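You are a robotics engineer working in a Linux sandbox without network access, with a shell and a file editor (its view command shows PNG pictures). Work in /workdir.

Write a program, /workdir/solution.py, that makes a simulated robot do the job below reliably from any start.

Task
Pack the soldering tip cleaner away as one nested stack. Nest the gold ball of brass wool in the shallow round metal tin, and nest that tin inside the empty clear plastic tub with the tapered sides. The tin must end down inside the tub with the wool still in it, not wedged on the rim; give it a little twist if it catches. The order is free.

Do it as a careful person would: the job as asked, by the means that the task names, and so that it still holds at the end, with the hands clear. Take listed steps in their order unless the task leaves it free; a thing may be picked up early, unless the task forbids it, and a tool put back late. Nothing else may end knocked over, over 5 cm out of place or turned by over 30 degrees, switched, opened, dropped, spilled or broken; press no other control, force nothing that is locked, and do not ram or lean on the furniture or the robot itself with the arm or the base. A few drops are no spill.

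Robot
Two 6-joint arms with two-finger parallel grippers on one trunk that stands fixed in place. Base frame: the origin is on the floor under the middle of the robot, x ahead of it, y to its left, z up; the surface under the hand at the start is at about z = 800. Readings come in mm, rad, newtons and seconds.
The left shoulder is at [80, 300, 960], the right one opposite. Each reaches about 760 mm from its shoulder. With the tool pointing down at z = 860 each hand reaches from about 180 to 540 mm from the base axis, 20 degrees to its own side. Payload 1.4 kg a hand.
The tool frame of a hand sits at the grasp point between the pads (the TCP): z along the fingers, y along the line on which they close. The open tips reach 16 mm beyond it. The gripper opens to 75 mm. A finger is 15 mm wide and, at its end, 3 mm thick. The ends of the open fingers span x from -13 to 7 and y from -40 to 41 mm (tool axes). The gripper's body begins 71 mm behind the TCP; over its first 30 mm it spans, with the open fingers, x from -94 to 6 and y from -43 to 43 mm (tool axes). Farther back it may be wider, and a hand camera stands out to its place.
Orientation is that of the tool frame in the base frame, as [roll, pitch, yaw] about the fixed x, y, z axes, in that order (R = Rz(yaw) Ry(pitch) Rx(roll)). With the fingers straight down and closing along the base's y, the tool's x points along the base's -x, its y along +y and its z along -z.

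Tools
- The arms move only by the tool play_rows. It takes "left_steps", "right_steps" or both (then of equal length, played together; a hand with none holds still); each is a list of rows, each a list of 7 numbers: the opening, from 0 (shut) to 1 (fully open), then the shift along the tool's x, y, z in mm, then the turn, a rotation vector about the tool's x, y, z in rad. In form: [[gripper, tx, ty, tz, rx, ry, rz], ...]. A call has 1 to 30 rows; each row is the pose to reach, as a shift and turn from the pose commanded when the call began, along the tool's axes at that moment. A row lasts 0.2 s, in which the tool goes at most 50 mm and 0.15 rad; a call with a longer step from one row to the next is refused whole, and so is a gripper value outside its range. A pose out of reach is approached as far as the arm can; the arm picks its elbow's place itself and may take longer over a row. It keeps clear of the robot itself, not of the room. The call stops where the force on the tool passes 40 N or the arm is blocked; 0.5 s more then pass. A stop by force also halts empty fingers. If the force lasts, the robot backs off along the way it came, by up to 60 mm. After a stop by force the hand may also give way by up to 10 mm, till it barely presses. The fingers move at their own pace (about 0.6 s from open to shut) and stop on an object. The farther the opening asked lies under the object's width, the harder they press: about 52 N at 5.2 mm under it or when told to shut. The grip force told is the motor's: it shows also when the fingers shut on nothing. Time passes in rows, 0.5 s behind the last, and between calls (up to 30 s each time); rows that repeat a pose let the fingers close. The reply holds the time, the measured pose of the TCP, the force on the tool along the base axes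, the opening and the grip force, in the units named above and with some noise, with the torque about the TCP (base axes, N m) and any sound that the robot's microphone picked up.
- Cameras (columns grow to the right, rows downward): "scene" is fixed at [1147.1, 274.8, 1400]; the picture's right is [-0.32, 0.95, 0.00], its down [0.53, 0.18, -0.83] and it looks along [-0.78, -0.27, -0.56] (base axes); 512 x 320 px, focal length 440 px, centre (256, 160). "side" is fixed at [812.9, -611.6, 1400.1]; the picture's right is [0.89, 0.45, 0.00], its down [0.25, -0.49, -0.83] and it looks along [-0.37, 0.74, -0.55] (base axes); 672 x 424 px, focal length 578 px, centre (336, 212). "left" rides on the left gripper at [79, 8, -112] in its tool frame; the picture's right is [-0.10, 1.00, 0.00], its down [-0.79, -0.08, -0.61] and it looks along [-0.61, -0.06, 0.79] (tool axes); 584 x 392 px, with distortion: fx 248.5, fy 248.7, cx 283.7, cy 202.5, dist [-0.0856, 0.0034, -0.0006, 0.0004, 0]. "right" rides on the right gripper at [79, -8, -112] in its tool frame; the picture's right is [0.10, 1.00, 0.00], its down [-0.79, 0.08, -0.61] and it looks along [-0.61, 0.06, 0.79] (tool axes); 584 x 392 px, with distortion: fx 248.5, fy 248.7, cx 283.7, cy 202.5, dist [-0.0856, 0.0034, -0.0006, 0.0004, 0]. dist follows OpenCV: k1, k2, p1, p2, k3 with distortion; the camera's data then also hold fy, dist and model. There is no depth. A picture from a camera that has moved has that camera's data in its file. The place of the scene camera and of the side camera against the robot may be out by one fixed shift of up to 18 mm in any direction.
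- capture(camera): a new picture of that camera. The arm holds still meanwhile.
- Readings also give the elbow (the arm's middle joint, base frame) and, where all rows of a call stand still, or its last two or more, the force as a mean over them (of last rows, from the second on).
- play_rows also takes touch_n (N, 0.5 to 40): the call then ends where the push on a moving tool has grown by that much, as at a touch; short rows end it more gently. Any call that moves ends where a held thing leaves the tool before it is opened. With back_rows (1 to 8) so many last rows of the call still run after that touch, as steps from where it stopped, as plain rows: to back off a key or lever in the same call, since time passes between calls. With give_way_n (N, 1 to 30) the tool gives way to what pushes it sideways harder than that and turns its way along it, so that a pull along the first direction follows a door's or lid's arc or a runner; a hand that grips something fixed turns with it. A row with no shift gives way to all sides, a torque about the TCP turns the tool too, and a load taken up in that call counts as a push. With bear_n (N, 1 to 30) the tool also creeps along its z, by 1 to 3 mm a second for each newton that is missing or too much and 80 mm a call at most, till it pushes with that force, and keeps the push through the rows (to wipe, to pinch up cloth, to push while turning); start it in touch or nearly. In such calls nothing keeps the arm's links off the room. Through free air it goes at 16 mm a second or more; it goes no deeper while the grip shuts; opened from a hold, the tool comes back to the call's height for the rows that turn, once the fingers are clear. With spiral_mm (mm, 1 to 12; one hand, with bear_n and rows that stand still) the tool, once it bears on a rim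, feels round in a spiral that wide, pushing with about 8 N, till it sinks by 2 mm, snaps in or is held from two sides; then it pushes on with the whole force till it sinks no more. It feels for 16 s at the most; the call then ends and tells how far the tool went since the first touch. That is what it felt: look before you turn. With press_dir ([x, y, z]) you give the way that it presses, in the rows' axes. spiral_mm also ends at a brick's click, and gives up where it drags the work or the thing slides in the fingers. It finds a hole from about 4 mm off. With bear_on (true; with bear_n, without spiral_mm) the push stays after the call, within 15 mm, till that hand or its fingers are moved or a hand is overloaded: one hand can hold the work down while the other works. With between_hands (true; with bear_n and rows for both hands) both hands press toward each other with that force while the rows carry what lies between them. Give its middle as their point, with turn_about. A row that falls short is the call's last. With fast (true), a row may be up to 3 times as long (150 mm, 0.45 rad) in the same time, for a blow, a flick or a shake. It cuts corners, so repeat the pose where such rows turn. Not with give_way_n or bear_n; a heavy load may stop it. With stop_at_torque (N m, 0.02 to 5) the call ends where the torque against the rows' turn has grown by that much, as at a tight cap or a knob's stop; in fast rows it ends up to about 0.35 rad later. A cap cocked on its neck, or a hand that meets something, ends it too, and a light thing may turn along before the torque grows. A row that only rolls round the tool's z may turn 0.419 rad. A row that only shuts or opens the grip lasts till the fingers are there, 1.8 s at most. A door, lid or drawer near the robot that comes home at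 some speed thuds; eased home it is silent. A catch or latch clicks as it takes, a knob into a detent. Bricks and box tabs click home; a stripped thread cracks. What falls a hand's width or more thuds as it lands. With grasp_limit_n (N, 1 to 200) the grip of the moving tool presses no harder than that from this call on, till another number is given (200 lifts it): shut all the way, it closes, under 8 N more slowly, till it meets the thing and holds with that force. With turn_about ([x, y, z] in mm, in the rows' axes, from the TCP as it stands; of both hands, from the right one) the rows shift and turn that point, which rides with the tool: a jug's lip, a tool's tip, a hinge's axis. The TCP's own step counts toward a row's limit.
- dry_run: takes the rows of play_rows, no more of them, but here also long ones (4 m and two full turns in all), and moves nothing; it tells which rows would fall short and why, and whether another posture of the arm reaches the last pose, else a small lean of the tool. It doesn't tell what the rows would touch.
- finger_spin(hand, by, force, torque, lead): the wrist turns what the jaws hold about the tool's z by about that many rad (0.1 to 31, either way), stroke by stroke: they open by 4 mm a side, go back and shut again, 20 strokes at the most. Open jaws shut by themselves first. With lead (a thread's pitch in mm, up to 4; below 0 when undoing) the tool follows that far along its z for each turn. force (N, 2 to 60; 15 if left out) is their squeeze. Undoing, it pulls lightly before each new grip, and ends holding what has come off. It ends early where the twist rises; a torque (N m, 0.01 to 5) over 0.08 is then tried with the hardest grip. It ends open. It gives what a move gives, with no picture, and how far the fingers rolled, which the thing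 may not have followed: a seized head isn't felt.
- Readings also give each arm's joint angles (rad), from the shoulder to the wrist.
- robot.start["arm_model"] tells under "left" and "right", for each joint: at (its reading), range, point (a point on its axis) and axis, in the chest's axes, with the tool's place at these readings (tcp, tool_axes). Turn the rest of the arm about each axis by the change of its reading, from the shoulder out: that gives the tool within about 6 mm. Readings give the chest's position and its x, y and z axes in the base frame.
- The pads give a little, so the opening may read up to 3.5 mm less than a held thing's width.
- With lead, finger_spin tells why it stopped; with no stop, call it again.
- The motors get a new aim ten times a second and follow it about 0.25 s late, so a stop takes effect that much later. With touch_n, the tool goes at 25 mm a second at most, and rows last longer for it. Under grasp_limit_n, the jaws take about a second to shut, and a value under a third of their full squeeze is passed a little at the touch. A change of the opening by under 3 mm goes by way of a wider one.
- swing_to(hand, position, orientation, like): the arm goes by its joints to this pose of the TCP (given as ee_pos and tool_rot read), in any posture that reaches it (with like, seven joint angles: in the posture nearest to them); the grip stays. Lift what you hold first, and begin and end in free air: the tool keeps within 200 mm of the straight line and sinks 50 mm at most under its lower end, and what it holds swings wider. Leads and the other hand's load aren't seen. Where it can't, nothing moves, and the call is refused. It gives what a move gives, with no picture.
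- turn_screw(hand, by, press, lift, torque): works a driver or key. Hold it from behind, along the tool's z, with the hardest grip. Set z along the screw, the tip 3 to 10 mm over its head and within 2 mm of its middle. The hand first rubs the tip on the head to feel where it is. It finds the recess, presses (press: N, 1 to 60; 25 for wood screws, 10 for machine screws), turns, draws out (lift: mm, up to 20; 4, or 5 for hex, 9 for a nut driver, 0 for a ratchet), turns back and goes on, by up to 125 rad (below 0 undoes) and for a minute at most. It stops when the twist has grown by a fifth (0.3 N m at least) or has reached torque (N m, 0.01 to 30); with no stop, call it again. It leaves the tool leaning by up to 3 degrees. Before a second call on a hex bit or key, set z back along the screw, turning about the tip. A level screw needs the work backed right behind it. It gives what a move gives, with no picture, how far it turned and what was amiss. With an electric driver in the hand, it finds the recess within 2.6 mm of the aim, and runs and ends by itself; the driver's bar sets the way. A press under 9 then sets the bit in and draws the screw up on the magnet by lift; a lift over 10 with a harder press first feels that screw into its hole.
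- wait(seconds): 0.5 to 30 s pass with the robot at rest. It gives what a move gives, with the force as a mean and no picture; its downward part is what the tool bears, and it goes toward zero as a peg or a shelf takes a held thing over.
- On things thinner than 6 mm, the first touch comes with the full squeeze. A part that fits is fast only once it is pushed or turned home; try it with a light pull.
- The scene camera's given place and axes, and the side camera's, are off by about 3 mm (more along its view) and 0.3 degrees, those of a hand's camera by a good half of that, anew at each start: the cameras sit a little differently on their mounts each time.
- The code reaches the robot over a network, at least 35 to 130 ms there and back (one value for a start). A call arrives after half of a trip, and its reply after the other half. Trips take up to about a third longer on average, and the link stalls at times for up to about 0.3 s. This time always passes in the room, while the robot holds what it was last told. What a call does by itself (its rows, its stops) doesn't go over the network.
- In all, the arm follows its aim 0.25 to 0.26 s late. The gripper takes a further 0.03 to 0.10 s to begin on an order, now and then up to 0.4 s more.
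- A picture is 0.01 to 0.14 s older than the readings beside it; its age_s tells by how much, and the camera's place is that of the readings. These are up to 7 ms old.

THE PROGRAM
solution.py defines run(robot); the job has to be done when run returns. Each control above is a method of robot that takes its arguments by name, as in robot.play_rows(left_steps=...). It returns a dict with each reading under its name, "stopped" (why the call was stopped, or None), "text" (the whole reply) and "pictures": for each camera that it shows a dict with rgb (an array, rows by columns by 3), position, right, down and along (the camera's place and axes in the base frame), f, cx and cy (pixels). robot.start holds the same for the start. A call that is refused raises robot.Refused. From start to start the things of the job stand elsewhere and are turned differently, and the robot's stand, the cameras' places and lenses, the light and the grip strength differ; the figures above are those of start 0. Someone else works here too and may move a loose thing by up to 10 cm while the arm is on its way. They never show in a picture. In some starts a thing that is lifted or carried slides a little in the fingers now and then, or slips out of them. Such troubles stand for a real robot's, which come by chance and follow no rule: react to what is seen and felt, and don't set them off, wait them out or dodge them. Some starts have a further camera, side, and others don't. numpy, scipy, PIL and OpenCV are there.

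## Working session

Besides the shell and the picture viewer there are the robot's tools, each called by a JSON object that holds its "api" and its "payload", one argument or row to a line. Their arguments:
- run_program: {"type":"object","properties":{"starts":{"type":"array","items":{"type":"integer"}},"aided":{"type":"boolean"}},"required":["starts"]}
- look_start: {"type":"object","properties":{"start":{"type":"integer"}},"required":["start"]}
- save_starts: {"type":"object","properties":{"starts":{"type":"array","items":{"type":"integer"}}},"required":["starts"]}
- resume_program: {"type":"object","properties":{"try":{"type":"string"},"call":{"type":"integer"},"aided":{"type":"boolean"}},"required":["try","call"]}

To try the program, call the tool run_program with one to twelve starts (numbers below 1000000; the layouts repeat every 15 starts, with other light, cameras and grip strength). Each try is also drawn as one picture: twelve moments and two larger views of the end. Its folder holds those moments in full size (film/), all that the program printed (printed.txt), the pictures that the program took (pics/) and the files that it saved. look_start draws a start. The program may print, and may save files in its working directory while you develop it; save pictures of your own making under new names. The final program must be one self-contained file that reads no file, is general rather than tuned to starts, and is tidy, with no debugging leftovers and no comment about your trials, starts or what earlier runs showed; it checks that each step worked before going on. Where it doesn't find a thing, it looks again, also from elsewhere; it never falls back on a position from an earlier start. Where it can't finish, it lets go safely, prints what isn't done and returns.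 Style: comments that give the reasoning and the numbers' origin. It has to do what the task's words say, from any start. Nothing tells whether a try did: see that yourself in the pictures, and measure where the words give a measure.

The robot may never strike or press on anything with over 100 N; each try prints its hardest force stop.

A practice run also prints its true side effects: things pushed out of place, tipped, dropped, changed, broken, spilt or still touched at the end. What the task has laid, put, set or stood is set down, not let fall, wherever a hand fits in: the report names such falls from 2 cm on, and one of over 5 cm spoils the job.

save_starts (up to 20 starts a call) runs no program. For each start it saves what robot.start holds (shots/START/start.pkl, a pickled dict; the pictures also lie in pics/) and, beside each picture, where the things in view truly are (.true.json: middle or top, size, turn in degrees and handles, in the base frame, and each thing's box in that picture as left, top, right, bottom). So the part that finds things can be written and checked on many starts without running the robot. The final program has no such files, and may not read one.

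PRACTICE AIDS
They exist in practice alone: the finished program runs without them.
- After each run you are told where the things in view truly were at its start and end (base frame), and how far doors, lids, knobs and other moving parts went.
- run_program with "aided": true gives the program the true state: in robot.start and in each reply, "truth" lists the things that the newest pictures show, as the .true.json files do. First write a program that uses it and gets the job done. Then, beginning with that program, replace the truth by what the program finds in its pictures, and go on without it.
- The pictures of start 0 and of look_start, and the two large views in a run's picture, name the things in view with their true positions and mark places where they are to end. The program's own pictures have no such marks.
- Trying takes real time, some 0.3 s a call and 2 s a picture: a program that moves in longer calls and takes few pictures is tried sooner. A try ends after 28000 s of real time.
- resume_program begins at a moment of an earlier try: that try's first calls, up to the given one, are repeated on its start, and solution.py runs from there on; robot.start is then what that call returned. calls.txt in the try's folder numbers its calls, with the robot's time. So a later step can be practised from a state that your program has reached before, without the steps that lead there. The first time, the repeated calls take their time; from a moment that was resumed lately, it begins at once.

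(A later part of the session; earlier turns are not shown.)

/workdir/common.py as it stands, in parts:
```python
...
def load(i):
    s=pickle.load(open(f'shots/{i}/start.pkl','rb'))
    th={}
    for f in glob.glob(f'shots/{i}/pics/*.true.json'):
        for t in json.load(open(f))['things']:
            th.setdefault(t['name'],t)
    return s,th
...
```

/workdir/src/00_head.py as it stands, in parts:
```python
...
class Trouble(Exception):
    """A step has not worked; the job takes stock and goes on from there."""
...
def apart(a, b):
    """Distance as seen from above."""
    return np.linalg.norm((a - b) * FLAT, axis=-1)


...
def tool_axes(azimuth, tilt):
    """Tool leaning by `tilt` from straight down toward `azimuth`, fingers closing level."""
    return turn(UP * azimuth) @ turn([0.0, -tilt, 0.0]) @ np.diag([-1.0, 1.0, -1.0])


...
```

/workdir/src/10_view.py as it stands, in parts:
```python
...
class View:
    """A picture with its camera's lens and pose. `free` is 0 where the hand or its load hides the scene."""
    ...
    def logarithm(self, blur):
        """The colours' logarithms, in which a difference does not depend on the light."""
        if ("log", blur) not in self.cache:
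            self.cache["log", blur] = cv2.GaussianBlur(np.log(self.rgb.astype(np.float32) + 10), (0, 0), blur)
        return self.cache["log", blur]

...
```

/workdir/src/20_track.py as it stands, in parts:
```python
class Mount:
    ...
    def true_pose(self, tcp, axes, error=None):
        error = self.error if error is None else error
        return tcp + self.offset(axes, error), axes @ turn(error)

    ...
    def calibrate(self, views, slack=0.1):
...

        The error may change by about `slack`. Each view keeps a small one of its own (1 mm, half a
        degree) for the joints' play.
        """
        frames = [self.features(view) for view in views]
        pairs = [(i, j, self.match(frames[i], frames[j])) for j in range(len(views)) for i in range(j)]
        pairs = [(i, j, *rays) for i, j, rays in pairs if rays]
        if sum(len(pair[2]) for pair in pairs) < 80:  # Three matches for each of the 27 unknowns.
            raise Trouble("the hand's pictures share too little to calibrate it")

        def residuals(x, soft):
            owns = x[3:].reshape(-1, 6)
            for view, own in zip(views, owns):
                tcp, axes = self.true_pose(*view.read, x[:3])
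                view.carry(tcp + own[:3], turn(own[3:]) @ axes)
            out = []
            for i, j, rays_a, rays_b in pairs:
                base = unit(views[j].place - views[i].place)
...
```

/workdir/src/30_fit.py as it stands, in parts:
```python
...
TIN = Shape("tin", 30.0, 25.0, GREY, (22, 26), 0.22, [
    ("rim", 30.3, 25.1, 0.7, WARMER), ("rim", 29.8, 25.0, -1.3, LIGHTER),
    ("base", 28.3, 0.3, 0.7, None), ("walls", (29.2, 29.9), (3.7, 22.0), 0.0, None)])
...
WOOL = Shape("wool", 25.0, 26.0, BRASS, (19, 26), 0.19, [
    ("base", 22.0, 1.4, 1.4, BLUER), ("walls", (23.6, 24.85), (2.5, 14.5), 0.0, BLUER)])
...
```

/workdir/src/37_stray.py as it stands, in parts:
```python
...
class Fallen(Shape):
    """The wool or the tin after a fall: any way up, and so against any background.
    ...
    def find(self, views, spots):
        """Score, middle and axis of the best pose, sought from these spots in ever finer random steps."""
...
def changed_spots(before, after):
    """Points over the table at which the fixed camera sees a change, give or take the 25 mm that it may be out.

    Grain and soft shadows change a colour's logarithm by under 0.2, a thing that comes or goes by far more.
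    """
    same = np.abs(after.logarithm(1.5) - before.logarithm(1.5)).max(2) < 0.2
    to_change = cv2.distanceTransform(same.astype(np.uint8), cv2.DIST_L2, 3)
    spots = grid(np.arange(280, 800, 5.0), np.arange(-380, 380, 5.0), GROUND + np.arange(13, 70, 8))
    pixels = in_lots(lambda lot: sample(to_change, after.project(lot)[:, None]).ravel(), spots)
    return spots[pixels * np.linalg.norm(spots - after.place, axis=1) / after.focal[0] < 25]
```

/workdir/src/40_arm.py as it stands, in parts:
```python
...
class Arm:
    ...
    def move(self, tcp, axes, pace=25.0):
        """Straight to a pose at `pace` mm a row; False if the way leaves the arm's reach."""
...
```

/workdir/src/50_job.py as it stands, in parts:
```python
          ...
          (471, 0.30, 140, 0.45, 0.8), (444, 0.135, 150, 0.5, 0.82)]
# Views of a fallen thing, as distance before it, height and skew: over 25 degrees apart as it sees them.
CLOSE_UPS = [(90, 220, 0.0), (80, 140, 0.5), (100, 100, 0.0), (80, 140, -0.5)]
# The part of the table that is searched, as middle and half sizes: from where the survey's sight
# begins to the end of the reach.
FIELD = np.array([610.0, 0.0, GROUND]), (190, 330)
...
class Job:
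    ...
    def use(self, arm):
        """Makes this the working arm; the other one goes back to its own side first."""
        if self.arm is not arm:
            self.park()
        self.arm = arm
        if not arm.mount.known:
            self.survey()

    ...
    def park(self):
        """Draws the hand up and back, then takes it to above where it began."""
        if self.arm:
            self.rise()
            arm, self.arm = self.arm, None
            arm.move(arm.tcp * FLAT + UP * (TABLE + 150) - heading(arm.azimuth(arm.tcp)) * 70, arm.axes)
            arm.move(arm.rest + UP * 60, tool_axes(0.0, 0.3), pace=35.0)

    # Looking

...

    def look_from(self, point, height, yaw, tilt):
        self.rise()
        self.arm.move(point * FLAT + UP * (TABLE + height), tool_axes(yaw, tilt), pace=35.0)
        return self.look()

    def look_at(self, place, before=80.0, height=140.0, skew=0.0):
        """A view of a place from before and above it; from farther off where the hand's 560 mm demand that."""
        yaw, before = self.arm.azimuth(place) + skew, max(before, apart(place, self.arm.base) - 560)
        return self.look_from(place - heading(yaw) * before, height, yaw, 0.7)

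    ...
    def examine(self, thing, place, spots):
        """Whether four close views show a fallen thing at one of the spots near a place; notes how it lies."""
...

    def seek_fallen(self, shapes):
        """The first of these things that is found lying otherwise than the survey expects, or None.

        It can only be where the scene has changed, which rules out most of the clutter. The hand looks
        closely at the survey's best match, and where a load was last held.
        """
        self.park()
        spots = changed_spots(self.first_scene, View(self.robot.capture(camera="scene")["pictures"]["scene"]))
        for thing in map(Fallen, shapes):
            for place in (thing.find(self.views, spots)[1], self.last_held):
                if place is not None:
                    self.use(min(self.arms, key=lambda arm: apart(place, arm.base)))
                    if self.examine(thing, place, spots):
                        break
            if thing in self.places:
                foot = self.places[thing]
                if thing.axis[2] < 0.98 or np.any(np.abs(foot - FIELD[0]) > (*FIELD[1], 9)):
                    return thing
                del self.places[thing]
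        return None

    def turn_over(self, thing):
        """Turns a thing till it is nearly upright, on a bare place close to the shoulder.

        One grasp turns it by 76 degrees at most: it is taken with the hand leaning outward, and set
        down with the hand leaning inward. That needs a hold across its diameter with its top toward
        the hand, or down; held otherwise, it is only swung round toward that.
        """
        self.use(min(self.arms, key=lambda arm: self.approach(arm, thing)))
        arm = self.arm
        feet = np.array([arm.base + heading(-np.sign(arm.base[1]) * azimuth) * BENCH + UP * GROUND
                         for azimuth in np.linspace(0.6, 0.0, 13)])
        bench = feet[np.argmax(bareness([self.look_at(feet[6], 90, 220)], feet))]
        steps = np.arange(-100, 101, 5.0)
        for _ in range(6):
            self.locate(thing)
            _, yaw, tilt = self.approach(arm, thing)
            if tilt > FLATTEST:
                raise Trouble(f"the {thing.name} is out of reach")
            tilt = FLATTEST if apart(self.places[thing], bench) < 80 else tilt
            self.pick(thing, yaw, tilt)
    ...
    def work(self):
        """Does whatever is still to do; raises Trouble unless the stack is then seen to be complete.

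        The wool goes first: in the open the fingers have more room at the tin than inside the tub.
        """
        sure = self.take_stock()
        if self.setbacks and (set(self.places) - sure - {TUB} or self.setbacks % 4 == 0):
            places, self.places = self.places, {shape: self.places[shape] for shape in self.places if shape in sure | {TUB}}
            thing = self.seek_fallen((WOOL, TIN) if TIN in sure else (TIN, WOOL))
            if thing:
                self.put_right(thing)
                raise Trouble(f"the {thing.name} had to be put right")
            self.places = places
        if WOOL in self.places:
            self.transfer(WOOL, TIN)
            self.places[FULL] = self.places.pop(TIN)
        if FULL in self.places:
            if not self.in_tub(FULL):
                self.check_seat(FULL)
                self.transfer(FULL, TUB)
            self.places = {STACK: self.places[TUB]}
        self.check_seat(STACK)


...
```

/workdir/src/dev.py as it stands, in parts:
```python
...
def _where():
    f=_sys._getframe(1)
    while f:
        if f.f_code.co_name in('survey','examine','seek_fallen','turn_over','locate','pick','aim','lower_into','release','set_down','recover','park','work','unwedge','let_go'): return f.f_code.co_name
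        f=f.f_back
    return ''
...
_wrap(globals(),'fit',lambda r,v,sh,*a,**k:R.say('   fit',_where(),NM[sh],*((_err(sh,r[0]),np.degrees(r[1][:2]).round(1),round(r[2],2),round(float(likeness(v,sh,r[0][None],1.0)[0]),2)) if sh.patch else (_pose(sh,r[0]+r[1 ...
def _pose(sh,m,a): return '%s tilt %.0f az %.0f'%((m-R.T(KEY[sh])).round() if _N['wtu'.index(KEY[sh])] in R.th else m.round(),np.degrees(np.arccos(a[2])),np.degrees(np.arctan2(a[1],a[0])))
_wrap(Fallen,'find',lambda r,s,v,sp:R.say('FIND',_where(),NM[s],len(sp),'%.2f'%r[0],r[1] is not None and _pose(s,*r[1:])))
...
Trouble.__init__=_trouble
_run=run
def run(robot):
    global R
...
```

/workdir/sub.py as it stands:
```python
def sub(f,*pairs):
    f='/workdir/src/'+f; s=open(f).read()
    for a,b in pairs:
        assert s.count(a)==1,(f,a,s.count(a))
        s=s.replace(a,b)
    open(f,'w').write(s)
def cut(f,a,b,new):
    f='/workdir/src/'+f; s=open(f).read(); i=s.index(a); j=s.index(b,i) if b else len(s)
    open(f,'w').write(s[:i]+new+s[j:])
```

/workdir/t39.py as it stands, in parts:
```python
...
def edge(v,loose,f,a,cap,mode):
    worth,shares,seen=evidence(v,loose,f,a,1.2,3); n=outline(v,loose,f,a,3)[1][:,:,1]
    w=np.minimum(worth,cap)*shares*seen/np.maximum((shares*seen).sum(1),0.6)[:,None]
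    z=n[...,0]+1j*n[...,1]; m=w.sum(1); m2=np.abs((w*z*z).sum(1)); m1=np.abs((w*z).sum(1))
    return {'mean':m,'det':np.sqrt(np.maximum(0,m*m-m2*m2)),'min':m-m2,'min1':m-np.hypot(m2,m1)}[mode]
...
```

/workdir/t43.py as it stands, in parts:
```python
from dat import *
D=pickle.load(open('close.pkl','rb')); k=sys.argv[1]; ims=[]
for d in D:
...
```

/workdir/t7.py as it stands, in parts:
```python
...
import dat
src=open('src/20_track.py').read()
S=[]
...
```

{"api": "resume_program", "payload": {
  "try": "027_start47",
  "call": 34,
  "aided": true
}}

```text
start 47: the program ran to its end; ended at 2231 s after 659 calls; force stops 0; side effects: brass wool tipped; picture: runs/035_start47/film.png
truly, at the start (base frame, mm): brass wool middle [687.0, -185.0, 813.0], turned 178.0 degrees; tip cleaner tin middle [630.0, -50.0, 812.0], turned -90.0 degrees; plastic tub middle [642.0, 73.0, 824.0], turned -137.0 degrees; rechargeable battery middle [510.0, 298.0, 828.0], turned -38.0 degrees; rechargeable battery middle [508.0, 276.0, 828.0], turned -15.0 degrees; rechargeable battery middle [511.0, 319.0, 828.0], turned -61.0 degrees; rechargeable battery middle [513.0, 341.0, 828.0], turned -84.0 degrees; cross-head terminal screw middle [523.0, -306.0, 828.0], turned to 0.0 degrees (shut 0.0, open 340.0); battery rack middle [512.0, 330.0, 808.0], turned -94.0 degrees; slotted terminal screw middle [527.0, -274.0, 828.0], turned to 0.0 degrees (shut 0.0, open 340.0); rechargeable battery middle [514.0, 362.0, 828.0], turned -107.0 degrees; terminal block middle [525.0, -290.0, 813.0], turned -97.0 degrees; rechargeable battery middle [516.0, 384.0, 828.0], turned -130.0 degrees; cleaning brush middle [515.0, -430.0, 817.0], turned -78.0 degrees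; repair form pad middle [529.0, 176.0, 803.0], turned -97.0 degrees; radio board middle [535.0, -165.0, 809.0], turned -114.0 degrees
truly, at the end (base frame, mm): brass wool middle [614.0, -143.0, 813.0], turned 170.0 degrees; tip cleaner tin middle [630.0, -50.0, 812.0], turned -90.0 degrees; plastic tub middle [642.0, 73.0, 824.0], turned -137.0 degrees; rechargeable battery middle [510.0, 298.0, 828.0], turned -38.0 degrees; rechargeable battery middle [508.0, 276.0, 828.0], turned -15.0 degrees; rechargeable battery middle [511.0, 319.0, 828.0], turned -61.0 degrees; rechargeable battery middle [513.0, 341.0, 828.0], turned -84.0 degrees; rechargeable battery middle [514.0, 362.0, 828.0], turned -107.0 degrees; battery rack middle [512.0, 330.0, 808.0], turned -94.0 degrees; rechargeable battery middle [516.0, 384.0, 828.0], turned -130.0 degrees; terminal block middle [525.0, -290.0, 813.0], turned -97.0 degrees; cleaning brush middle [515.0, -430.0, 817.0], turned -78.0 degrees; repair form pad middle [529.0, 176.0, 803.0], turned -97.0 degrees; radio board middle [534.0, -165.0, 809.0], turned -112.0 degrees; sponge middle [512.0, 480.0, 816.0]; lid middle [610.0, -400.0, 847.0], turned -120.0 degrees
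truly, parts that move: cross-head terminal screw turns from 0 (shut) to 340 (open) degrees: 0 at the start, 0 to 0 on the way, 0 at the end; slotted terminal screw turns from 0 (shut) to 340 (open) degrees: 0 at the start, 0 to 0 on the way, 0 at the end; pouch zip slides from 0 (shut) to 110 (open) mm: 0 at the start, 0 to 0 on the way, 0 at the end
T: resumed
solution.py:333: RuntimeWarning: divide by zero encountered in divide
  bulges = np.float32([edge[3] * view.focal[0] for edge in shape.edges])[index, None, None] / points[:, :, 1:, 2:]
solution.py:335: RuntimeWarning: invalid value encountered in multiply
  return posts[:, :, 1:] - way / 2 + normals * bulges, normals, lengths / lengths.sum(1)[:, None], np.array(index)
T: the wool is out of sight
T: the wool is out of sight
T: the wool is out of sight
T: the wool is out of sight
T: the hand's pictures share too little to calibrate it
T: the wool or the tin is out of reach
T: the hand's pictures share too little to calibrate it
T: the hand's pictures share too little to calibrate it
solution.py:333: RuntimeWarning: invalid value encountered in divide
  bulges = np.float32([edge[3] * view.focal[0] for edge in shape.edges])[index, None, None] / points[:, :, 1:, 2:]
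T: the wool or the tin is out of reach
T: the wool is out of sight
T: the wool is out of sight
T: the wool or the tin is out of reach
T: the wool is out of sight
T: the wool is out of sight
T: the wool or the tin is out of reach
Not done: the wool, tin and tub are not one stack, as the wool or the tin is out of reach.
```

```bash
cd /workdir && head -50 runs/035_start47/notes.txt | cut -c1-150; grep "FIND" runs/035_start47/notes.txt | tail -n +5 | head -30
```

```text
1 TROUBLE  resumed ool614,-143,813/180 tin630,-50,812/0 tub642,73,824/0
13 mount [2.1 1.6 2.2]
13   search 4 wool 0.03 [176. 308.   3.]
13   search 4 tin 0.32 [ 7.5 -5.   3.4]
13   search 4 tub 0.18 [ 8.  -3.   2.6]
13   search 4 full 0.05 [157.5 202.5   3.4]
13   search 4 stack 0.06 [125.5  67.    2.6]
24 mount [-2.2 -0.9  0.2]
24   search 4 wool 0.13 [113.5  18.    3. ]
24   search 4 tin 0.29 [5.  0.  3.4]
24   search 4 tub 0.2 [ 5.5 -0.5  2.6]
24   search 4 full 0.09 [107.5 -82.5   3.4]
24   search 4 stack 0.06 [ -77.  -403.     2.6]
24 STOCK ['wool', 'tin', 'tub']
27 FIND seek_fallen wool* 44609 0.25 [  -2. -244.   35.] tilt 151 az 112
35 mount [2.  1.6 2.2]
35 FIND examine wool* 1588 0.10 [ -21. -246.   39.] tilt 178 az 146
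35 FIND seek_fallen tin* 44609 0.30 [ 5. -1.  5.] tilt 1 az -170
43 mount [2.  1.6 2.2]
43 FIND examine tin* 6120 0.29 [ 9. -0.  0.] tilt 1 az 86
45    fit locate tin [ 6.3 -3.8  4.3] [-0.7  0.2] 0.44 1.0
47    fit locate wool [134.5  19.6  13. ] [-0.2 -0.4] 0.11 0.3
47   search 1 wool 0.0 [  -6.5 -102.     3. ]
47    fit locate wool [  12.5 -110.5   11.5] [-0.5  0.8] 0.16 0.31
49    fit locate wool [95.5  1.3 14.1] [-0.1 -0.2] 0.13 0.3
49   search 1 wool 0.0 [  -6.5 -102.     3. ]
49    fit locate wool [  -6.5 -102.     3. ] [0. 0.] 0.0 1.0
51    fit locate wool [122.7  37.1 -24.1] [ 0.4 -0.3] 0.14 0.3
51   search 1 wool 0.0 [  -6.5 -102.     3. ]
51    fit locate wool [ -27.2 -104.8   -9. ] [0.2 0.5] 0.03 0.33
51 TROUBLE locate the wool is out of sight ool614,-143,813/180 tin630,-50,812/0 tub642,73,824/0
61 mount [1.8 1.5 2.4]
61   search 4 wool 0.07 [-14. -17.   3.]
61   search 4 tin 0.29 [  0.  -10.    3.4]
61   search 4 tub 0.16 [ -2.  -13.    2.6]
61   search 4 full 0.06 [ -30.  -112.5    3.4]
61   search 4 stack 0.03 [ 103.  -233.     2.6]
71 mount [-2.4 -1.   0.1]
71   search 4 wool 0.13 [101.   30.5   3. ]
71   search 4 tin 0.25 [2.5 7.5 3.4]
71   search 4 tub 0.26 [0.5 4.5 2.6]
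71   search 4 full 0.1 [ 162.5 -145.     3.4]
71   search 4 stack 0.06 [ -82.  -375.5    2.6]
71 STOCK ['wool', 'tin', 'tub']
74 FIND seek_fallen wool* 45403 0.24 [   0. -244.   28.] tilt 177 az -32
82 mount [1.7 1.5 2.4]
82 FIND examine wool* 1476 0.13 [  -7. -257.   39.] tilt 120 az 18
82 FIND seek_fallen tin* 45403 0.27 [4. 3. 2.] tilt 1 az 86
90 mount [1.7 1.4 2.4]
90 FIND examine tin* 6258 0.26 [7. 0. 1.] tilt 1 az 162
74 FIND seek_fallen wool* 45403 0.24 [   0. -244.   28.] tilt 177 az -32
82 FIND examine wool* 1476 0.13 [  -7. -257.   39.] tilt 120 az 18
82 FIND seek_fallen tin* 45403 0.27 [4. 3. 2.] tilt 1 az 86
90 FIND examine tin* 6258 0.26 [7. 0. 1.] tilt 1 az 162
121 FIND seek_fallen wool* 45357 0.24 [  -1. -246.   29.] tilt 153 az 110
129 FIND examine wool* 1510 0.12 [   9. -256.   31.] tilt 94 az 38
129 FIND seek_fallen tin* 45357 0.31 [ 5. -0.  1.] tilt 1 az -158
137 FIND examine tin* 6264 0.26 [ 7.  2. -0.] tilt 1 az 132
168 FIND seek_fallen wool* 44470 0.25 [  -2. -245.   36.] tilt 178 az -10
176 FIND examine wool* 1467 0.12 [ -17. -248.   37.] tilt 177 az 80
176 FIND seek_fallen tin* 44470 0.30 [ 4. -1.  3.] tilt 180 az -84
184 FIND examine tin* 6133 0.25 [10.  2. -1.] tilt 1 az 74
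215 FIND seek_fallen wool* 44519 0.23 [   0. -247.   30.] tilt 158 az 109
223 FIND examine wool* 1481 0.13 [ -12. -249.   31.] tilt 178 az 46
223 FIND seek_fallen tin* 44519 0.29 [ 6. -1.  1.] tilt 179 az 21
254 FIND seek_fallen wool* 45903 0.25 [  -0. -245.   31.] tilt 153 az 108
262 FIND examine wool* 1604 0.14 [  -7. -254.   30.] tilt 179 az -100
262 FIND seek_fallen tin* 45903 0.31 [5. 0. 3.] tilt 2 az 141
270 FIND examine tin* 6255 0.27 [6. 1. 1.] tilt 1 az -34
293 FIND seek_fallen wool* 44951 0.25 [   2. -249.   34.] tilt 150 az 113
301 FIND examine wool* 1347 0.13 [ -10. -253.   34.] tilt 178 az 31
301 FIND seek_fallen tin* 44951 0.30 [ 6. -0.  4.] tilt 1 az 153
332 FIND seek_fallen wool* 45087 0.24 [   3. -253.   20.] tilt 146 az 107
340 FIND examine wool* 1322 0.13 [  14. -258.   32.] tilt 90 az 6
340 FIND seek_fallen tin* 45087 0.27 [1. 6. 2.] tilt 178 az 94
371 FIND seek_fallen wool* 45377 0.24 [   4. -257.   30.] tilt 176 az -37
379 FIND examine wool* 1193 0.14 [  -5. -256.   31.] tilt 171 az 37
379 FIND seek_fallen tin* 45377 0.30 [ 7. -3.  1.] tilt 1 az 133
387 FIND examine tin* 6381 0.22 [10.  0. -0.] tilt 0 az 86
410 FIND seek_fallen wool* 45376 0.24 [  -1. -245.   38.] tilt 152 az 114
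```

```bash
cd /workdir && grep "TROUBLE\|PICK" runs/035_start47/notes.txt | cut -c1-90; python3 - <<'P'
import pickle,numpy as np,cv2
L=pickle.load(open('runs/035_start47/log.pkl','rb'))
low=sorted((min(e['reply']['left_ee_pos'][2],e['reply']['right_ee_pos'][2]),i,e['tag']) for i,e in enumerate(L) if 'left_ee_pos' in e['reply']); print(low[:5])
ims=[L[i]['reply']['pictures'][L[i]['kw']['camera']]['rgb'][:,:,::-1] for i in (37,39,41,43)]
sc=[e for e in L if e['name']=='capture' and e['kw']['camera']=='scene'][0]['reply']['pictures']['scene']['rgb'][:,:,::-1]
a=cv2.resize(cv2.imread('runs/027_start47/pics/000_scene.png'),(584,392)); b=cv2.resize(sc,(584,392))
cv2.imwrite('v/a.png',np.vstack([np.hstack(ims[:3]),np.hstack([ims[3],a,b])]))
P
```

```text
1 TROUBLE  resumed ool614,-143,813/180 tin630,-50,812/0 tub642,73,824/0
51 TROUBLE locate the wool is out of sight ool614,-143,813/180 tin630,-50,812/0 tub642,73,
98 TROUBLE locate the wool is out of sight ool614,-143,813/180 tin630,-50,812/0 tub642,73,
145 TROUBLE locate the wool is out of sight ool614,-143,813/180 tin630,-50,812/0 tub642,73
192 TROUBLE locate the wool is out of sight ool614,-143,813/180 tin630,-50,812/0 tub642,73
231 TROUBLE examine the hand's pictures share too little to calibrate it ool614,-143,813/1
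270 TROUBLE work the wool or the tin is out of reach ool614,-143,813/180 tin630,-50,812/0 
309 TROUBLE examine the hand's pictures share too little to calibrate it ool614,-143,813/1
348 TROUBLE examine the hand's pictures share too little to calibrate it ool614,-143,813/1
387 TROUBLE work the wool or the tin is out of reach ool614,-143,813/180 tin630,-50,812/0 
434 TROUBLE locate the wool is out of sight ool614,-143,813/180 tin630,-50,812/0 tub642,73
481 TROUBLE locate the wool is out of sight ool614,-143,813/180 tin630,-50,812/0 tub642,73
520 TROUBLE work the wool or the tin is out of reach ool614,-143,813/180 tin630,-50,812/0 
567 TROUBLE locate the wool is out of sight ool614,-143,813/180 tin630,-50,812/0 tub642,73
614 TROUBLE locate the wool is out of sight ool614,-143,813/180 tin630,-50,812/0 tub642,73
653 TROUBLE work the wool or the tin is out of reach ool614,-143,813/180 tin630,-50,812/0 
[(884.7, 0, ''), (885.0, 1, ''), (885.1, 2, 'let_go'), (885.3, 3, 'let_go'), (885.4, 4, 'let_go')]
```

View /workdir/v/a.png

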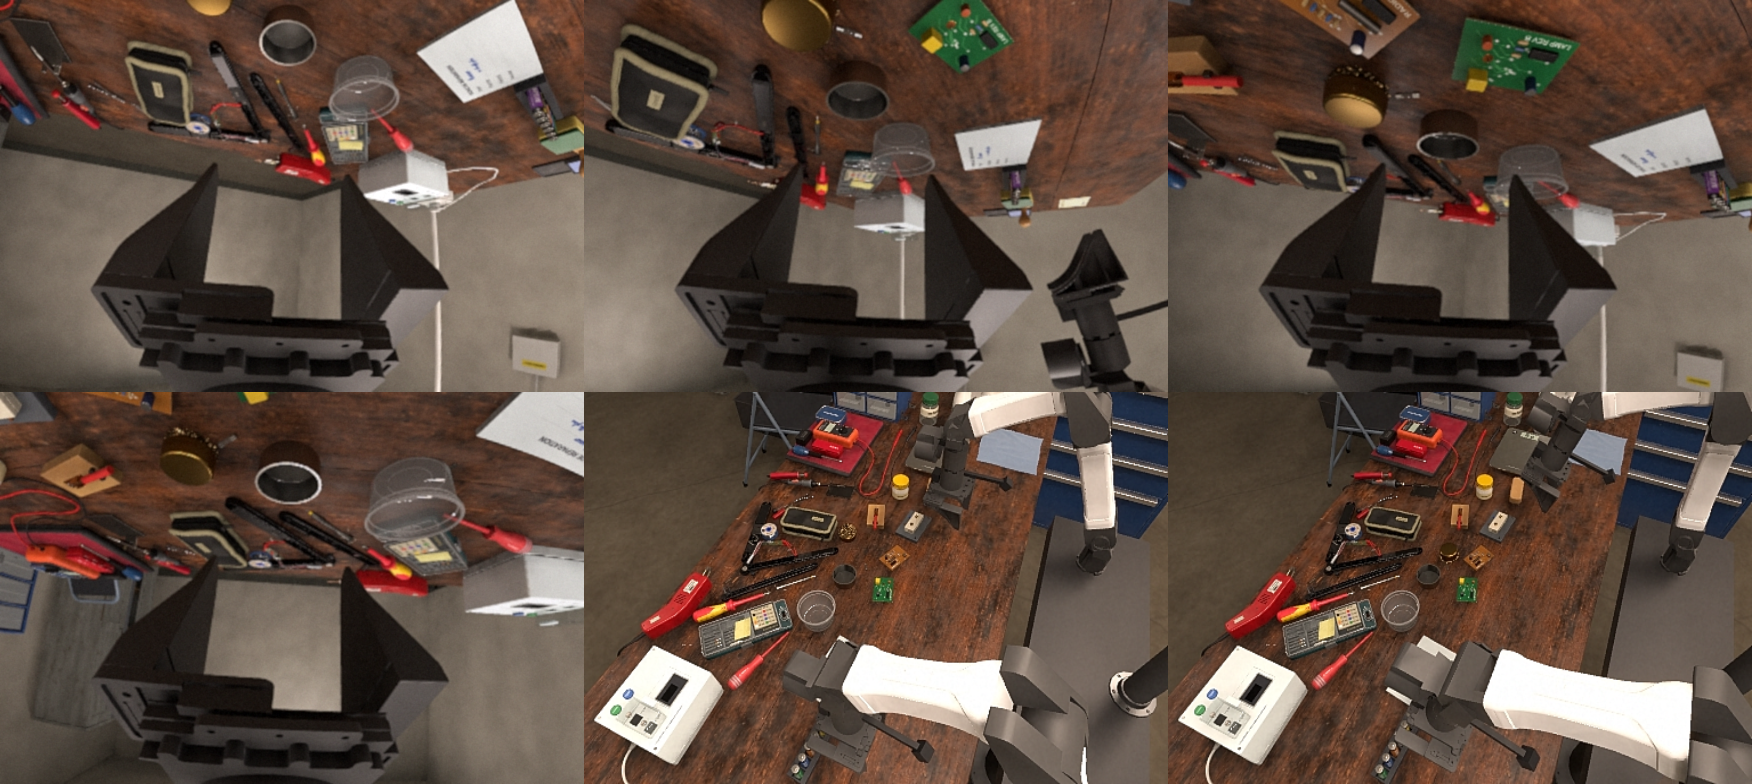

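```bash
cd /workdir && cat > t44.py <<'P'
from dat import *
D=pickle.load(open('close.pkl','rb')); k=sys.argv[1]; ims=[]
for d in D:
    if d['k']!='t' and k=='t': continue
    L=Fallen(WOOL if k=='w' else TIN); S=d['spots']; S=S[apart(S,d['T'][d['k']]+[20,-30,0])<130]
    if k=='w' and d['k']=='t' and d['r'] not in (15,16,23,24): continue
    if k==d['k']: S=S[np.linalg.norm(S-d['T'][k],axis=1)>50]
    s,m,a=L.find(d['views'],S)
    print(d['r'],d['side'][0],'-> %.2f'%s,*((q,(m-d['T'][q]).round().astype(int)) for q in 'tu'),'tilt %.0f'%np.degrees(np.arccos(a[2])),flush=True)
    for v in d['views']: v.cache={}
P
export OMP_NUM_THREADS=1 OPENBLAS_NUM_THREADS=1; (python3 t44.py w > o1.txt & python3 t44.py t > o2.txt; wait); echo; cat o1.txt o2.txt | sed 's/array//g; s/[(),]//g' | tr -s ' '
```

```text
15 l -> 0.15 't' [ 18 -15 -7] 'u' [ 5 -41 29] tilt 82
15 r -> 0.15 't' [17 4 -3] 'u' [ 4 -22 33] tilt 2
16 l -> 0.09 't' [ 3 -171 15] 'u' [ -31 -296 8] tilt 84
16 r -> 0.08 't' [ 4 -8 6] 'u' [ -30 -133 -1] tilt 171
19 l -> 0.11 't' [ -95 -104 1] 'u' [-115 -187 7] tilt 47
19 r -> 0.11 't' [-100 -80 2] 'u' [-120 -163 8] tilt 94
21 l -> 0.16 't' [ -86 -164 -13] 'u' [ -96 -235 -7] tilt 4
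21 r -> 0.10 't' [23 12 -5] 'u' [ 13 -59 1] tilt 90
23 l -> 0.09 't' [ 2 -1 6] 'u' [ -27 -124 -1] tilt 172
23 r -> 0.09 't' [-4 4 5] 'u' [ -33 -119 -2] tilt 174
24 l -> 0.13 't' [-1 6 2] 'u' [-10 -21 38] tilt 47
24 r -> 0.14 't' [27 20 2] 'u' [18 -7 38] tilt 81
25 l -> 0.09 't' [-111 -71 16] 'u' [-191 -42 4] tilt 81
25 r -> 0.12 't' [-50 68 3] 'u' [-130 97 -9] tilt 2
29 l -> 0.16 't' [-153 -99 -1] 'u' [-107 -217 5] tilt 38
29 r -> 0.09 't' [-123 -45 5] 'u' [ -77 -163 11] tilt 86
15 l -> 0.15 't' [ 38 -24 -22] 'u' [ 25 -50 14] tilt 69
15 r -> 0.15 't' [ 35 28 -11] 'u' [22 2 25] tilt 60
16 l -> 0.13 't' [ 33 -75 18] 'u' [ -1 -200 11] tilt 90
16 r -> 0.11 't' [-19 -10 49] 'u' [ -53 -135 42] tilt 91
19 l -> 0.12 't' [-70 -74 0] 'u' [ -90 -157 6] tilt 46
19 r -> 0.12 't' [ 3 75 2] 'u' [-17 -8 8] tilt 92
21 l -> 0.13 't' [ 77 -117 5] 'u' [ 67 -188 11] tilt 89
21 r -> 0.13 't' [ 93 -110 7] 'u' [ 83 -181 13] tilt 88
23 l -> 0.12 't' [ 38 -162 20] 'u' [ 9 -285 13] tilt 87
23 r -> 0.12 't' [-50 10 19] 'u' [ -79 -113 12] tilt 86
24 l -> 0.14 't' [ 44 -25 -25] 'u' [ 35 -52 11] tilt 64
24 r -> 0.15 't' [32 34 -7] 'u' [23 7 29] tilt 84
25 l -> 0.14 't' [ 66 -48 23] 'u' [-14 -19 11] tilt 88
25 r -> 0.13 't' [73 72 24] 'u' [ -7 101 12] tilt 89
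29 l -> 0.12 't' [ 11 -52 2] 'u' [ 57 -170 8] tilt 83
29 r -> 0.12 't' [-1 31 54] 'u' [ 45 -87 60] tilt 87
```

```bash
cd /workdir && python3 - <<'P'
from sub import *
sub('30_fit.py',('''    bulges = np.float32([edge[3] * view.focal[0] for edge in shape.edges])[index, None, None] / points[:, :, 1:, 2:]
''','''    bulges = np.float32([edge[3] * view.focal[0] for edge in shape.edges])[index, None, None]
    bulges = bulges / np.maximum(points[:, :, 1:, 2:], 1)
'''))
sub('20_track.py',('''            raise Trouble("the hand's pictures share too little to calibrate it")
''','''            if self.known:
                return
            raise Trouble("the hand's pictures share too little to calibrate it")
'''))
sub('37_stray.py',('''    same = np.abs(after.logarithm(1.5) - before.logarithm(1.5)).max(2) < 0.2
    to_change = cv2.distanceTransform(same.astype(np.uint8), cv2.DIST_L2, 3)
''','''    same = np.abs(after.logarithm(1.5) - before.logarithm(1.5)).max(2) < 0.2
    same = cv2.morphologyEx(same.astype(np.uint8), cv2.MORPH_CLOSE, np.ones((5, 5)))
    to_change = cv2.distanceTransform(same, cv2.DIST_L2, 3)
'''),('''by far more.
''','''by far more.
    Thin seams are left out: they come from an arm that is not quite back where it was.
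'''))
sub('50_job.py',('''        """Draws the hand up and back, then takes it to above where it began."""''','''        """Draws the hand up and back, then takes it to where it began, from above."""'''),
('''tool_axes(0.0, 0.3), pace=35.0)
''','''tool_axes(0.0, 0.3), pace=35.0)
            arm.move(*arm.mount.true_pose(arm.rest, arm.mount.first_axes))
'''),
('''# Views of a fallen thing, as distance before it, height and skew: over 25 degrees apart as it sees them.
CLOSE_UPS = [(90, 220, 0.0), (80, 140, 0.5), (100, 100, 0.0), (80, 140, -0.5)]
''','''# Views of a fallen thing, as distance before it, height, skew and lean: some 25 degrees apart from there.
CLOSE_UPS = [(110, 200, 0.0, 0.5), (90, 140, 0.45, 0.6), (100, 100, 0.0, 0.7), (90, 140, -0.45, 0.6)]
'''),
("before=80.0, height=140.0, skew=0.0):","before=80.0, height=140.0, skew=0.0, tilt=0.7):"),("height, yaw, 0.7)","height, yaw, tilt)"),
("np.linspace(0.6, 0.0, 13)","np.linspace(0.6, 0.25, 9)"),("self.look_at(feet[6], 90, 220)","self.look_at(feet[4], 70, 200, 0.0, 0.3)"))
cut('50_job.py','    def seek_fallen(','    def turn_over(','''    def seek(self, thing, spots):
        """Whether a fallen thing is found: at the survey's best match, where a load was last held, or at the next."""
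        for place in (None, self.last_held, None):
            place = thing.find(self.views, spots)[1] if place is None else place
            if place is None:
                break
            self.use(min(self.arms, key=lambda arm: apart(place, arm.base)))
            if self.examine(thing, place, spots):
                return True
            spots = spots[apart(spots, place) > 80]
        return False

    def find_fallen(self, shapes):
        """The first of these things that is found lying otherwise than the survey expects, or None.

        It can only be where the scene has changed, which rules out most of the clutter.
        """
        self.park()
        spots = changed_spots(self.first_scene, View(self.robot.capture(camera="scene")["pictures"]["scene"]))
        for thing in map(Fallen, shapes):
            if self.seek(thing, spots):
                if thing.axis[2] < 0.98 or np.any(np.abs(self.places[thing] - FIELD[0]) > (*FIELD[1], 9)):
                    return thing
                del self.places[thing]
        return None

''')
sub('50_job.py',("self.seek_fallen(","self.find_fallen("))
sub('dev.py',("'seek_fallen'","'seek'"),("_run=run\n","ATTEMPTS=5\n_run=run\n"))
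P
python3 mkres.py 027_start47:34; cat > nt.sh <<'P'
#!/bin/bash
grep -v "fit \|match\|search\|aimed\|mount" /workdir/runs/$1*/notes.txt | cut -c1-${2:-150}
P
chmod +x nt.sh
```

```text
(no output)
```

{"api": "resume_program", "payload": {
  "try": "027_start47",
  "call": 34,
  "aided": true
}}

```text
start 47: the program ran to its end; ended at 997 s after 408 calls; force stops 0; side effects: brass wool tipped; picture: runs/036_start47/film.png
truly, at the start (base frame, mm): brass wool middle [687.0, -185.0, 813.0], turned 178.0 degrees; tip cleaner tin middle [630.0, -50.0, 812.0], turned -90.0 degrees; plastic tub middle [642.0, 73.0, 824.0], turned -137.0 degrees; rechargeable battery middle [510.0, 298.0, 828.0], turned -38.0 degrees; rechargeable battery middle [508.0, 276.0, 828.0], turned -15.0 degrees; rechargeable battery middle [511.0, 319.0, 828.0], turned -61.0 degrees; rechargeable battery middle [513.0, 341.0, 828.0], turned -84.0 degrees; cross-head terminal screw middle [523.0, -306.0, 828.0], turned to 0.0 degrees (shut 0.0, open 340.0); battery rack middle [512.0, 330.0, 808.0], turned -94.0 degrees; slotted terminal screw middle [527.0, -274.0, 828.0], turned to 0.0 degrees (shut 0.0, open 340.0); rechargeable battery middle [514.0, 362.0, 828.0], turned -107.0 degrees; terminal block middle [525.0, -290.0, 813.0], turned -97.0 degrees; rechargeable battery middle [516.0, 384.0, 828.0], turned -130.0 degrees; cleaning brush middle [515.0, -430.0, 817.0], turned -78.0 degrees; repair form pad middle [529.0, 176.0, 803.0], turned -97.0 degrees; radio board middle [535.0, -165.0, 809.0], turned -114.0 degrees
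truly, at the end (base frame, mm): brass wool middle [360.0, 141.0, 825.0], turned 1.0 degrees; tip cleaner tin middle [630.0, -50.0, 812.0], turned -90.0 degrees; plastic tub middle [642.0, 73.0, 824.0], turned -137.0 degrees; rechargeable battery middle [510.0, 298.0, 828.0], turned -38.0 degrees; rechargeable battery middle [508.0, 276.0, 828.0], turned -15.0 degrees; rechargeable battery middle [511.0, 319.0, 828.0], turned -61.0 degrees; rechargeable battery middle [513.0, 341.0, 828.0], turned -84.0 degrees; cross-head terminal screw middle [523.0, -306.0, 828.0], turned to 0.0 degrees (shut 0.0, open 340.0); battery rack middle [512.0, 330.0, 808.0], turned -94.0 degrees; slotted terminal screw middle [527.0, -274.0, 828.0], turned to 0.0 degrees (shut 0.0, open 340.0); rechargeable battery middle [514.0, 362.0, 828.0], turned -107.0 degrees; terminal block middle [525.0, -290.0, 813.0], turned -97.0 degrees; rechargeable battery middle [516.0, 384.0, 828.0], turned -130.0 degrees; cleaning brush middle [515.0, -430.0, 817.0], turned -78.0 degrees; repair form pad middle [529.0, 176.0, 803.0], turned -97.0 degrees; tool drawer middle [423.0, 280.0, 680.0], slid to 0.0 (shut 0.0, open 300.0)
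truly, parts that move: cross-head terminal screw turns from 0 (shut) to 340 (open) degrees: 0 at the start, 0 to 0 on the way, 0 at the end; slotted terminal screw turns from 0 (shut) to 340 (open) degrees: 0 at the start, 0 to 0 on the way, 0 at the end; pouch zip slides from 0 (shut) to 110 (open) mm: 0 at the start, 0 to 0 on the way, 0 at the end; tool pouch lid turns from 0 (shut) to 160 (open) degrees: -0 at the start, -0 to -0 on the way, -0 at the end; tool drawer slides from 0 (shut) to 300 (open) mm: 0 at the start, 0 to 0 on the way, 0 at the end; spares drawer slides from 0 (shut) to 300 (open) mm: 0 at the start, 0 to 0 on the way, 0 at the end
T: resumed
T: the hand met something on its way down to the fallen wool
T: the fallen wool has been moved
T: the fallen wool has been moved
T: the wool is out of sight
Not done: the wool, tin and tub are not one stack, as the wool is out of sight.
```

```bash
cd /workdir && ./nt.sh 036
```

```text
1 TROUBLE  resumed ool614,-143,813/180 tin630,-50,812/0 tub642,73,824/0
25 STOCK ['wool', 'tin', 'tub']
29 FIND seek wool* 8122 0.18 [ 3. -1.  4.] tilt 177 az -67
38 FIND examine wool* 5748 0.21 [ 9. -0. -4.] tilt 178 az -24
66 PICKED wool* right tilt 34 skew -0.0 tips up 11.4 fwd -1.0 lat 0.6 w 49.3 ool614,-143,813/180 tin630,-50,812/0 tub642,73,824/0
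71 PITCH 52 [ 2.  1. -3.] tilt 130 az -151 ool349,-154,870/129 tin630,-50,812/0 tub642,73,824/0
80 sunk True [-0.7 -0.   1. ] ool349,-154,832/129 tin630,-50,812/0 tub642,73,824/0
82 SET DOWN ool320,-165,813/180 tin630,-50,812/0 tub642,73,824/0
90 FIND examine wool* 4923 0.19 [ 8.  5. -4.] tilt 177 az -5
97 TROUBLE pick the hand met something on its way down to the fallen wool ool320,-165,813/180 tin630,-50,812/0 tub642,73,824/0
120 STOCK ['wool', 'tin', 'tub']
124 FIND seek wool* 8901 0.15 [422. -11.  20.] tilt 87 az 102
133 FIND examine wool* 2946 0.07 [421.   5.  14.] tilt 88 az -79
141 FIND examine wool* 3405 0.21 [ 7.  5. -2.] tilt 178 az -6
152 TROUBLE pick the fallen wool has been moved ool320,-165,813/180 tin630,-50,812/0 tub642,73,824/0
174 STOCK ['wool', 'tin', 'tub']
178 FIND seek wool* 8981 0.15 [410.  17.  20.] tilt 63 az 134
187 FIND examine wool* 3153 0.07 [401.  56.  17.] tilt 93 az -44
195 FIND examine wool* 3449 0.20 [ 7.  6. -6.] tilt 177 az -20
222 PICKED wool* left tilt 30 skew 0.7 tips up 12.0 fwd 1.7 lat 0.5 w 49.0 ool320,-165,813/180 tin630,-50,812/0 tub642,73,824/0
226 PITCH 48 [ 0. -2.  3.] tilt 135 az 151 ool343,142,863/131 tin630,-50,812/0 tub642,73,824/0
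236 sunk True [-1.2  0.7  0.5] ool342,142,825/131 tin630,-50,812/0 tub642,73,824/0
238 SET DOWN ool321,154,813/180 tin630,-50,812/0 tub642,73,824/0
246 FIND examine wool* 4923 0.29 [-0. -2.  0.] tilt 178 az -32
266 PICKED wool* left tilt 58 skew 0.0 tips up 14.4 fwd -0.8 lat -1.3 w 47.5 ool321,152,813/180 tin630,-50,812/0 tub642,73,824/0
270 PITCH 76 [-2.  0.  2.] tilt 108 az 150 ool348,139,866/106 tin630,-50,812/0 tub642,73,824/0
280 sunk True [-0.7  0.   1. ] ool348,139,826/105 tin630,-50,812/0 tub642,73,824/0
282 SET DOWN ool360,141,825/85 tin630,-50,812/0 tub642,73,824/0
290 FIND examine wool* 4923 0.22 [-8.  3.  3.] tilt 87 az 161
306 TROUBLE pick the fallen wool has been moved ool360,141,825/85 tin630,-50,812/0 tub642,73,824/0
328 STOCK ['wool', 'tin', 'tub']
332 FIND seek wool* 6367 0.10 [106. 233.  -0.] tilt 88 az -107
341 FIND examine wool* 1067 0.07 [ 86. 229.  39.] tilt 85 az 172
349 FIND examine wool* 883 0.07 [ 38. 112.  46.] tilt 85 az -165
349 FIND seek wool* 5911 0.07 [ 358. -264.    2.] tilt 92 az -37
361 FIND examine wool* 3067 0.06 [ 349. -261.    1.] tilt 92 az -39
361 FIND seek tin* 6367 0.16 [ 92. -69.  18.] tilt 88 az -38
369 FIND examine tin* 3067 0.11 [ 77. -70.  20.] tilt 88 az -170
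381 FIND examine tin* 883 0.11 [-242.  263.   20.] tilt 93 az 93
381 FIND seek tin* 4364 0.13 [-266.  431.   20.] tilt 91 az 2
389 FIND examine tin* 2390 0.12 [-164.  424.   24.] tilt 89 az -168
401 TROUBLE locate the wool is out of sight ool360,141,825/85 tin630,-50,812/0 tub642,73,824/0
408 END ool360,141,825/85 tin630,-50,812/0 tub642,73,824/0
```

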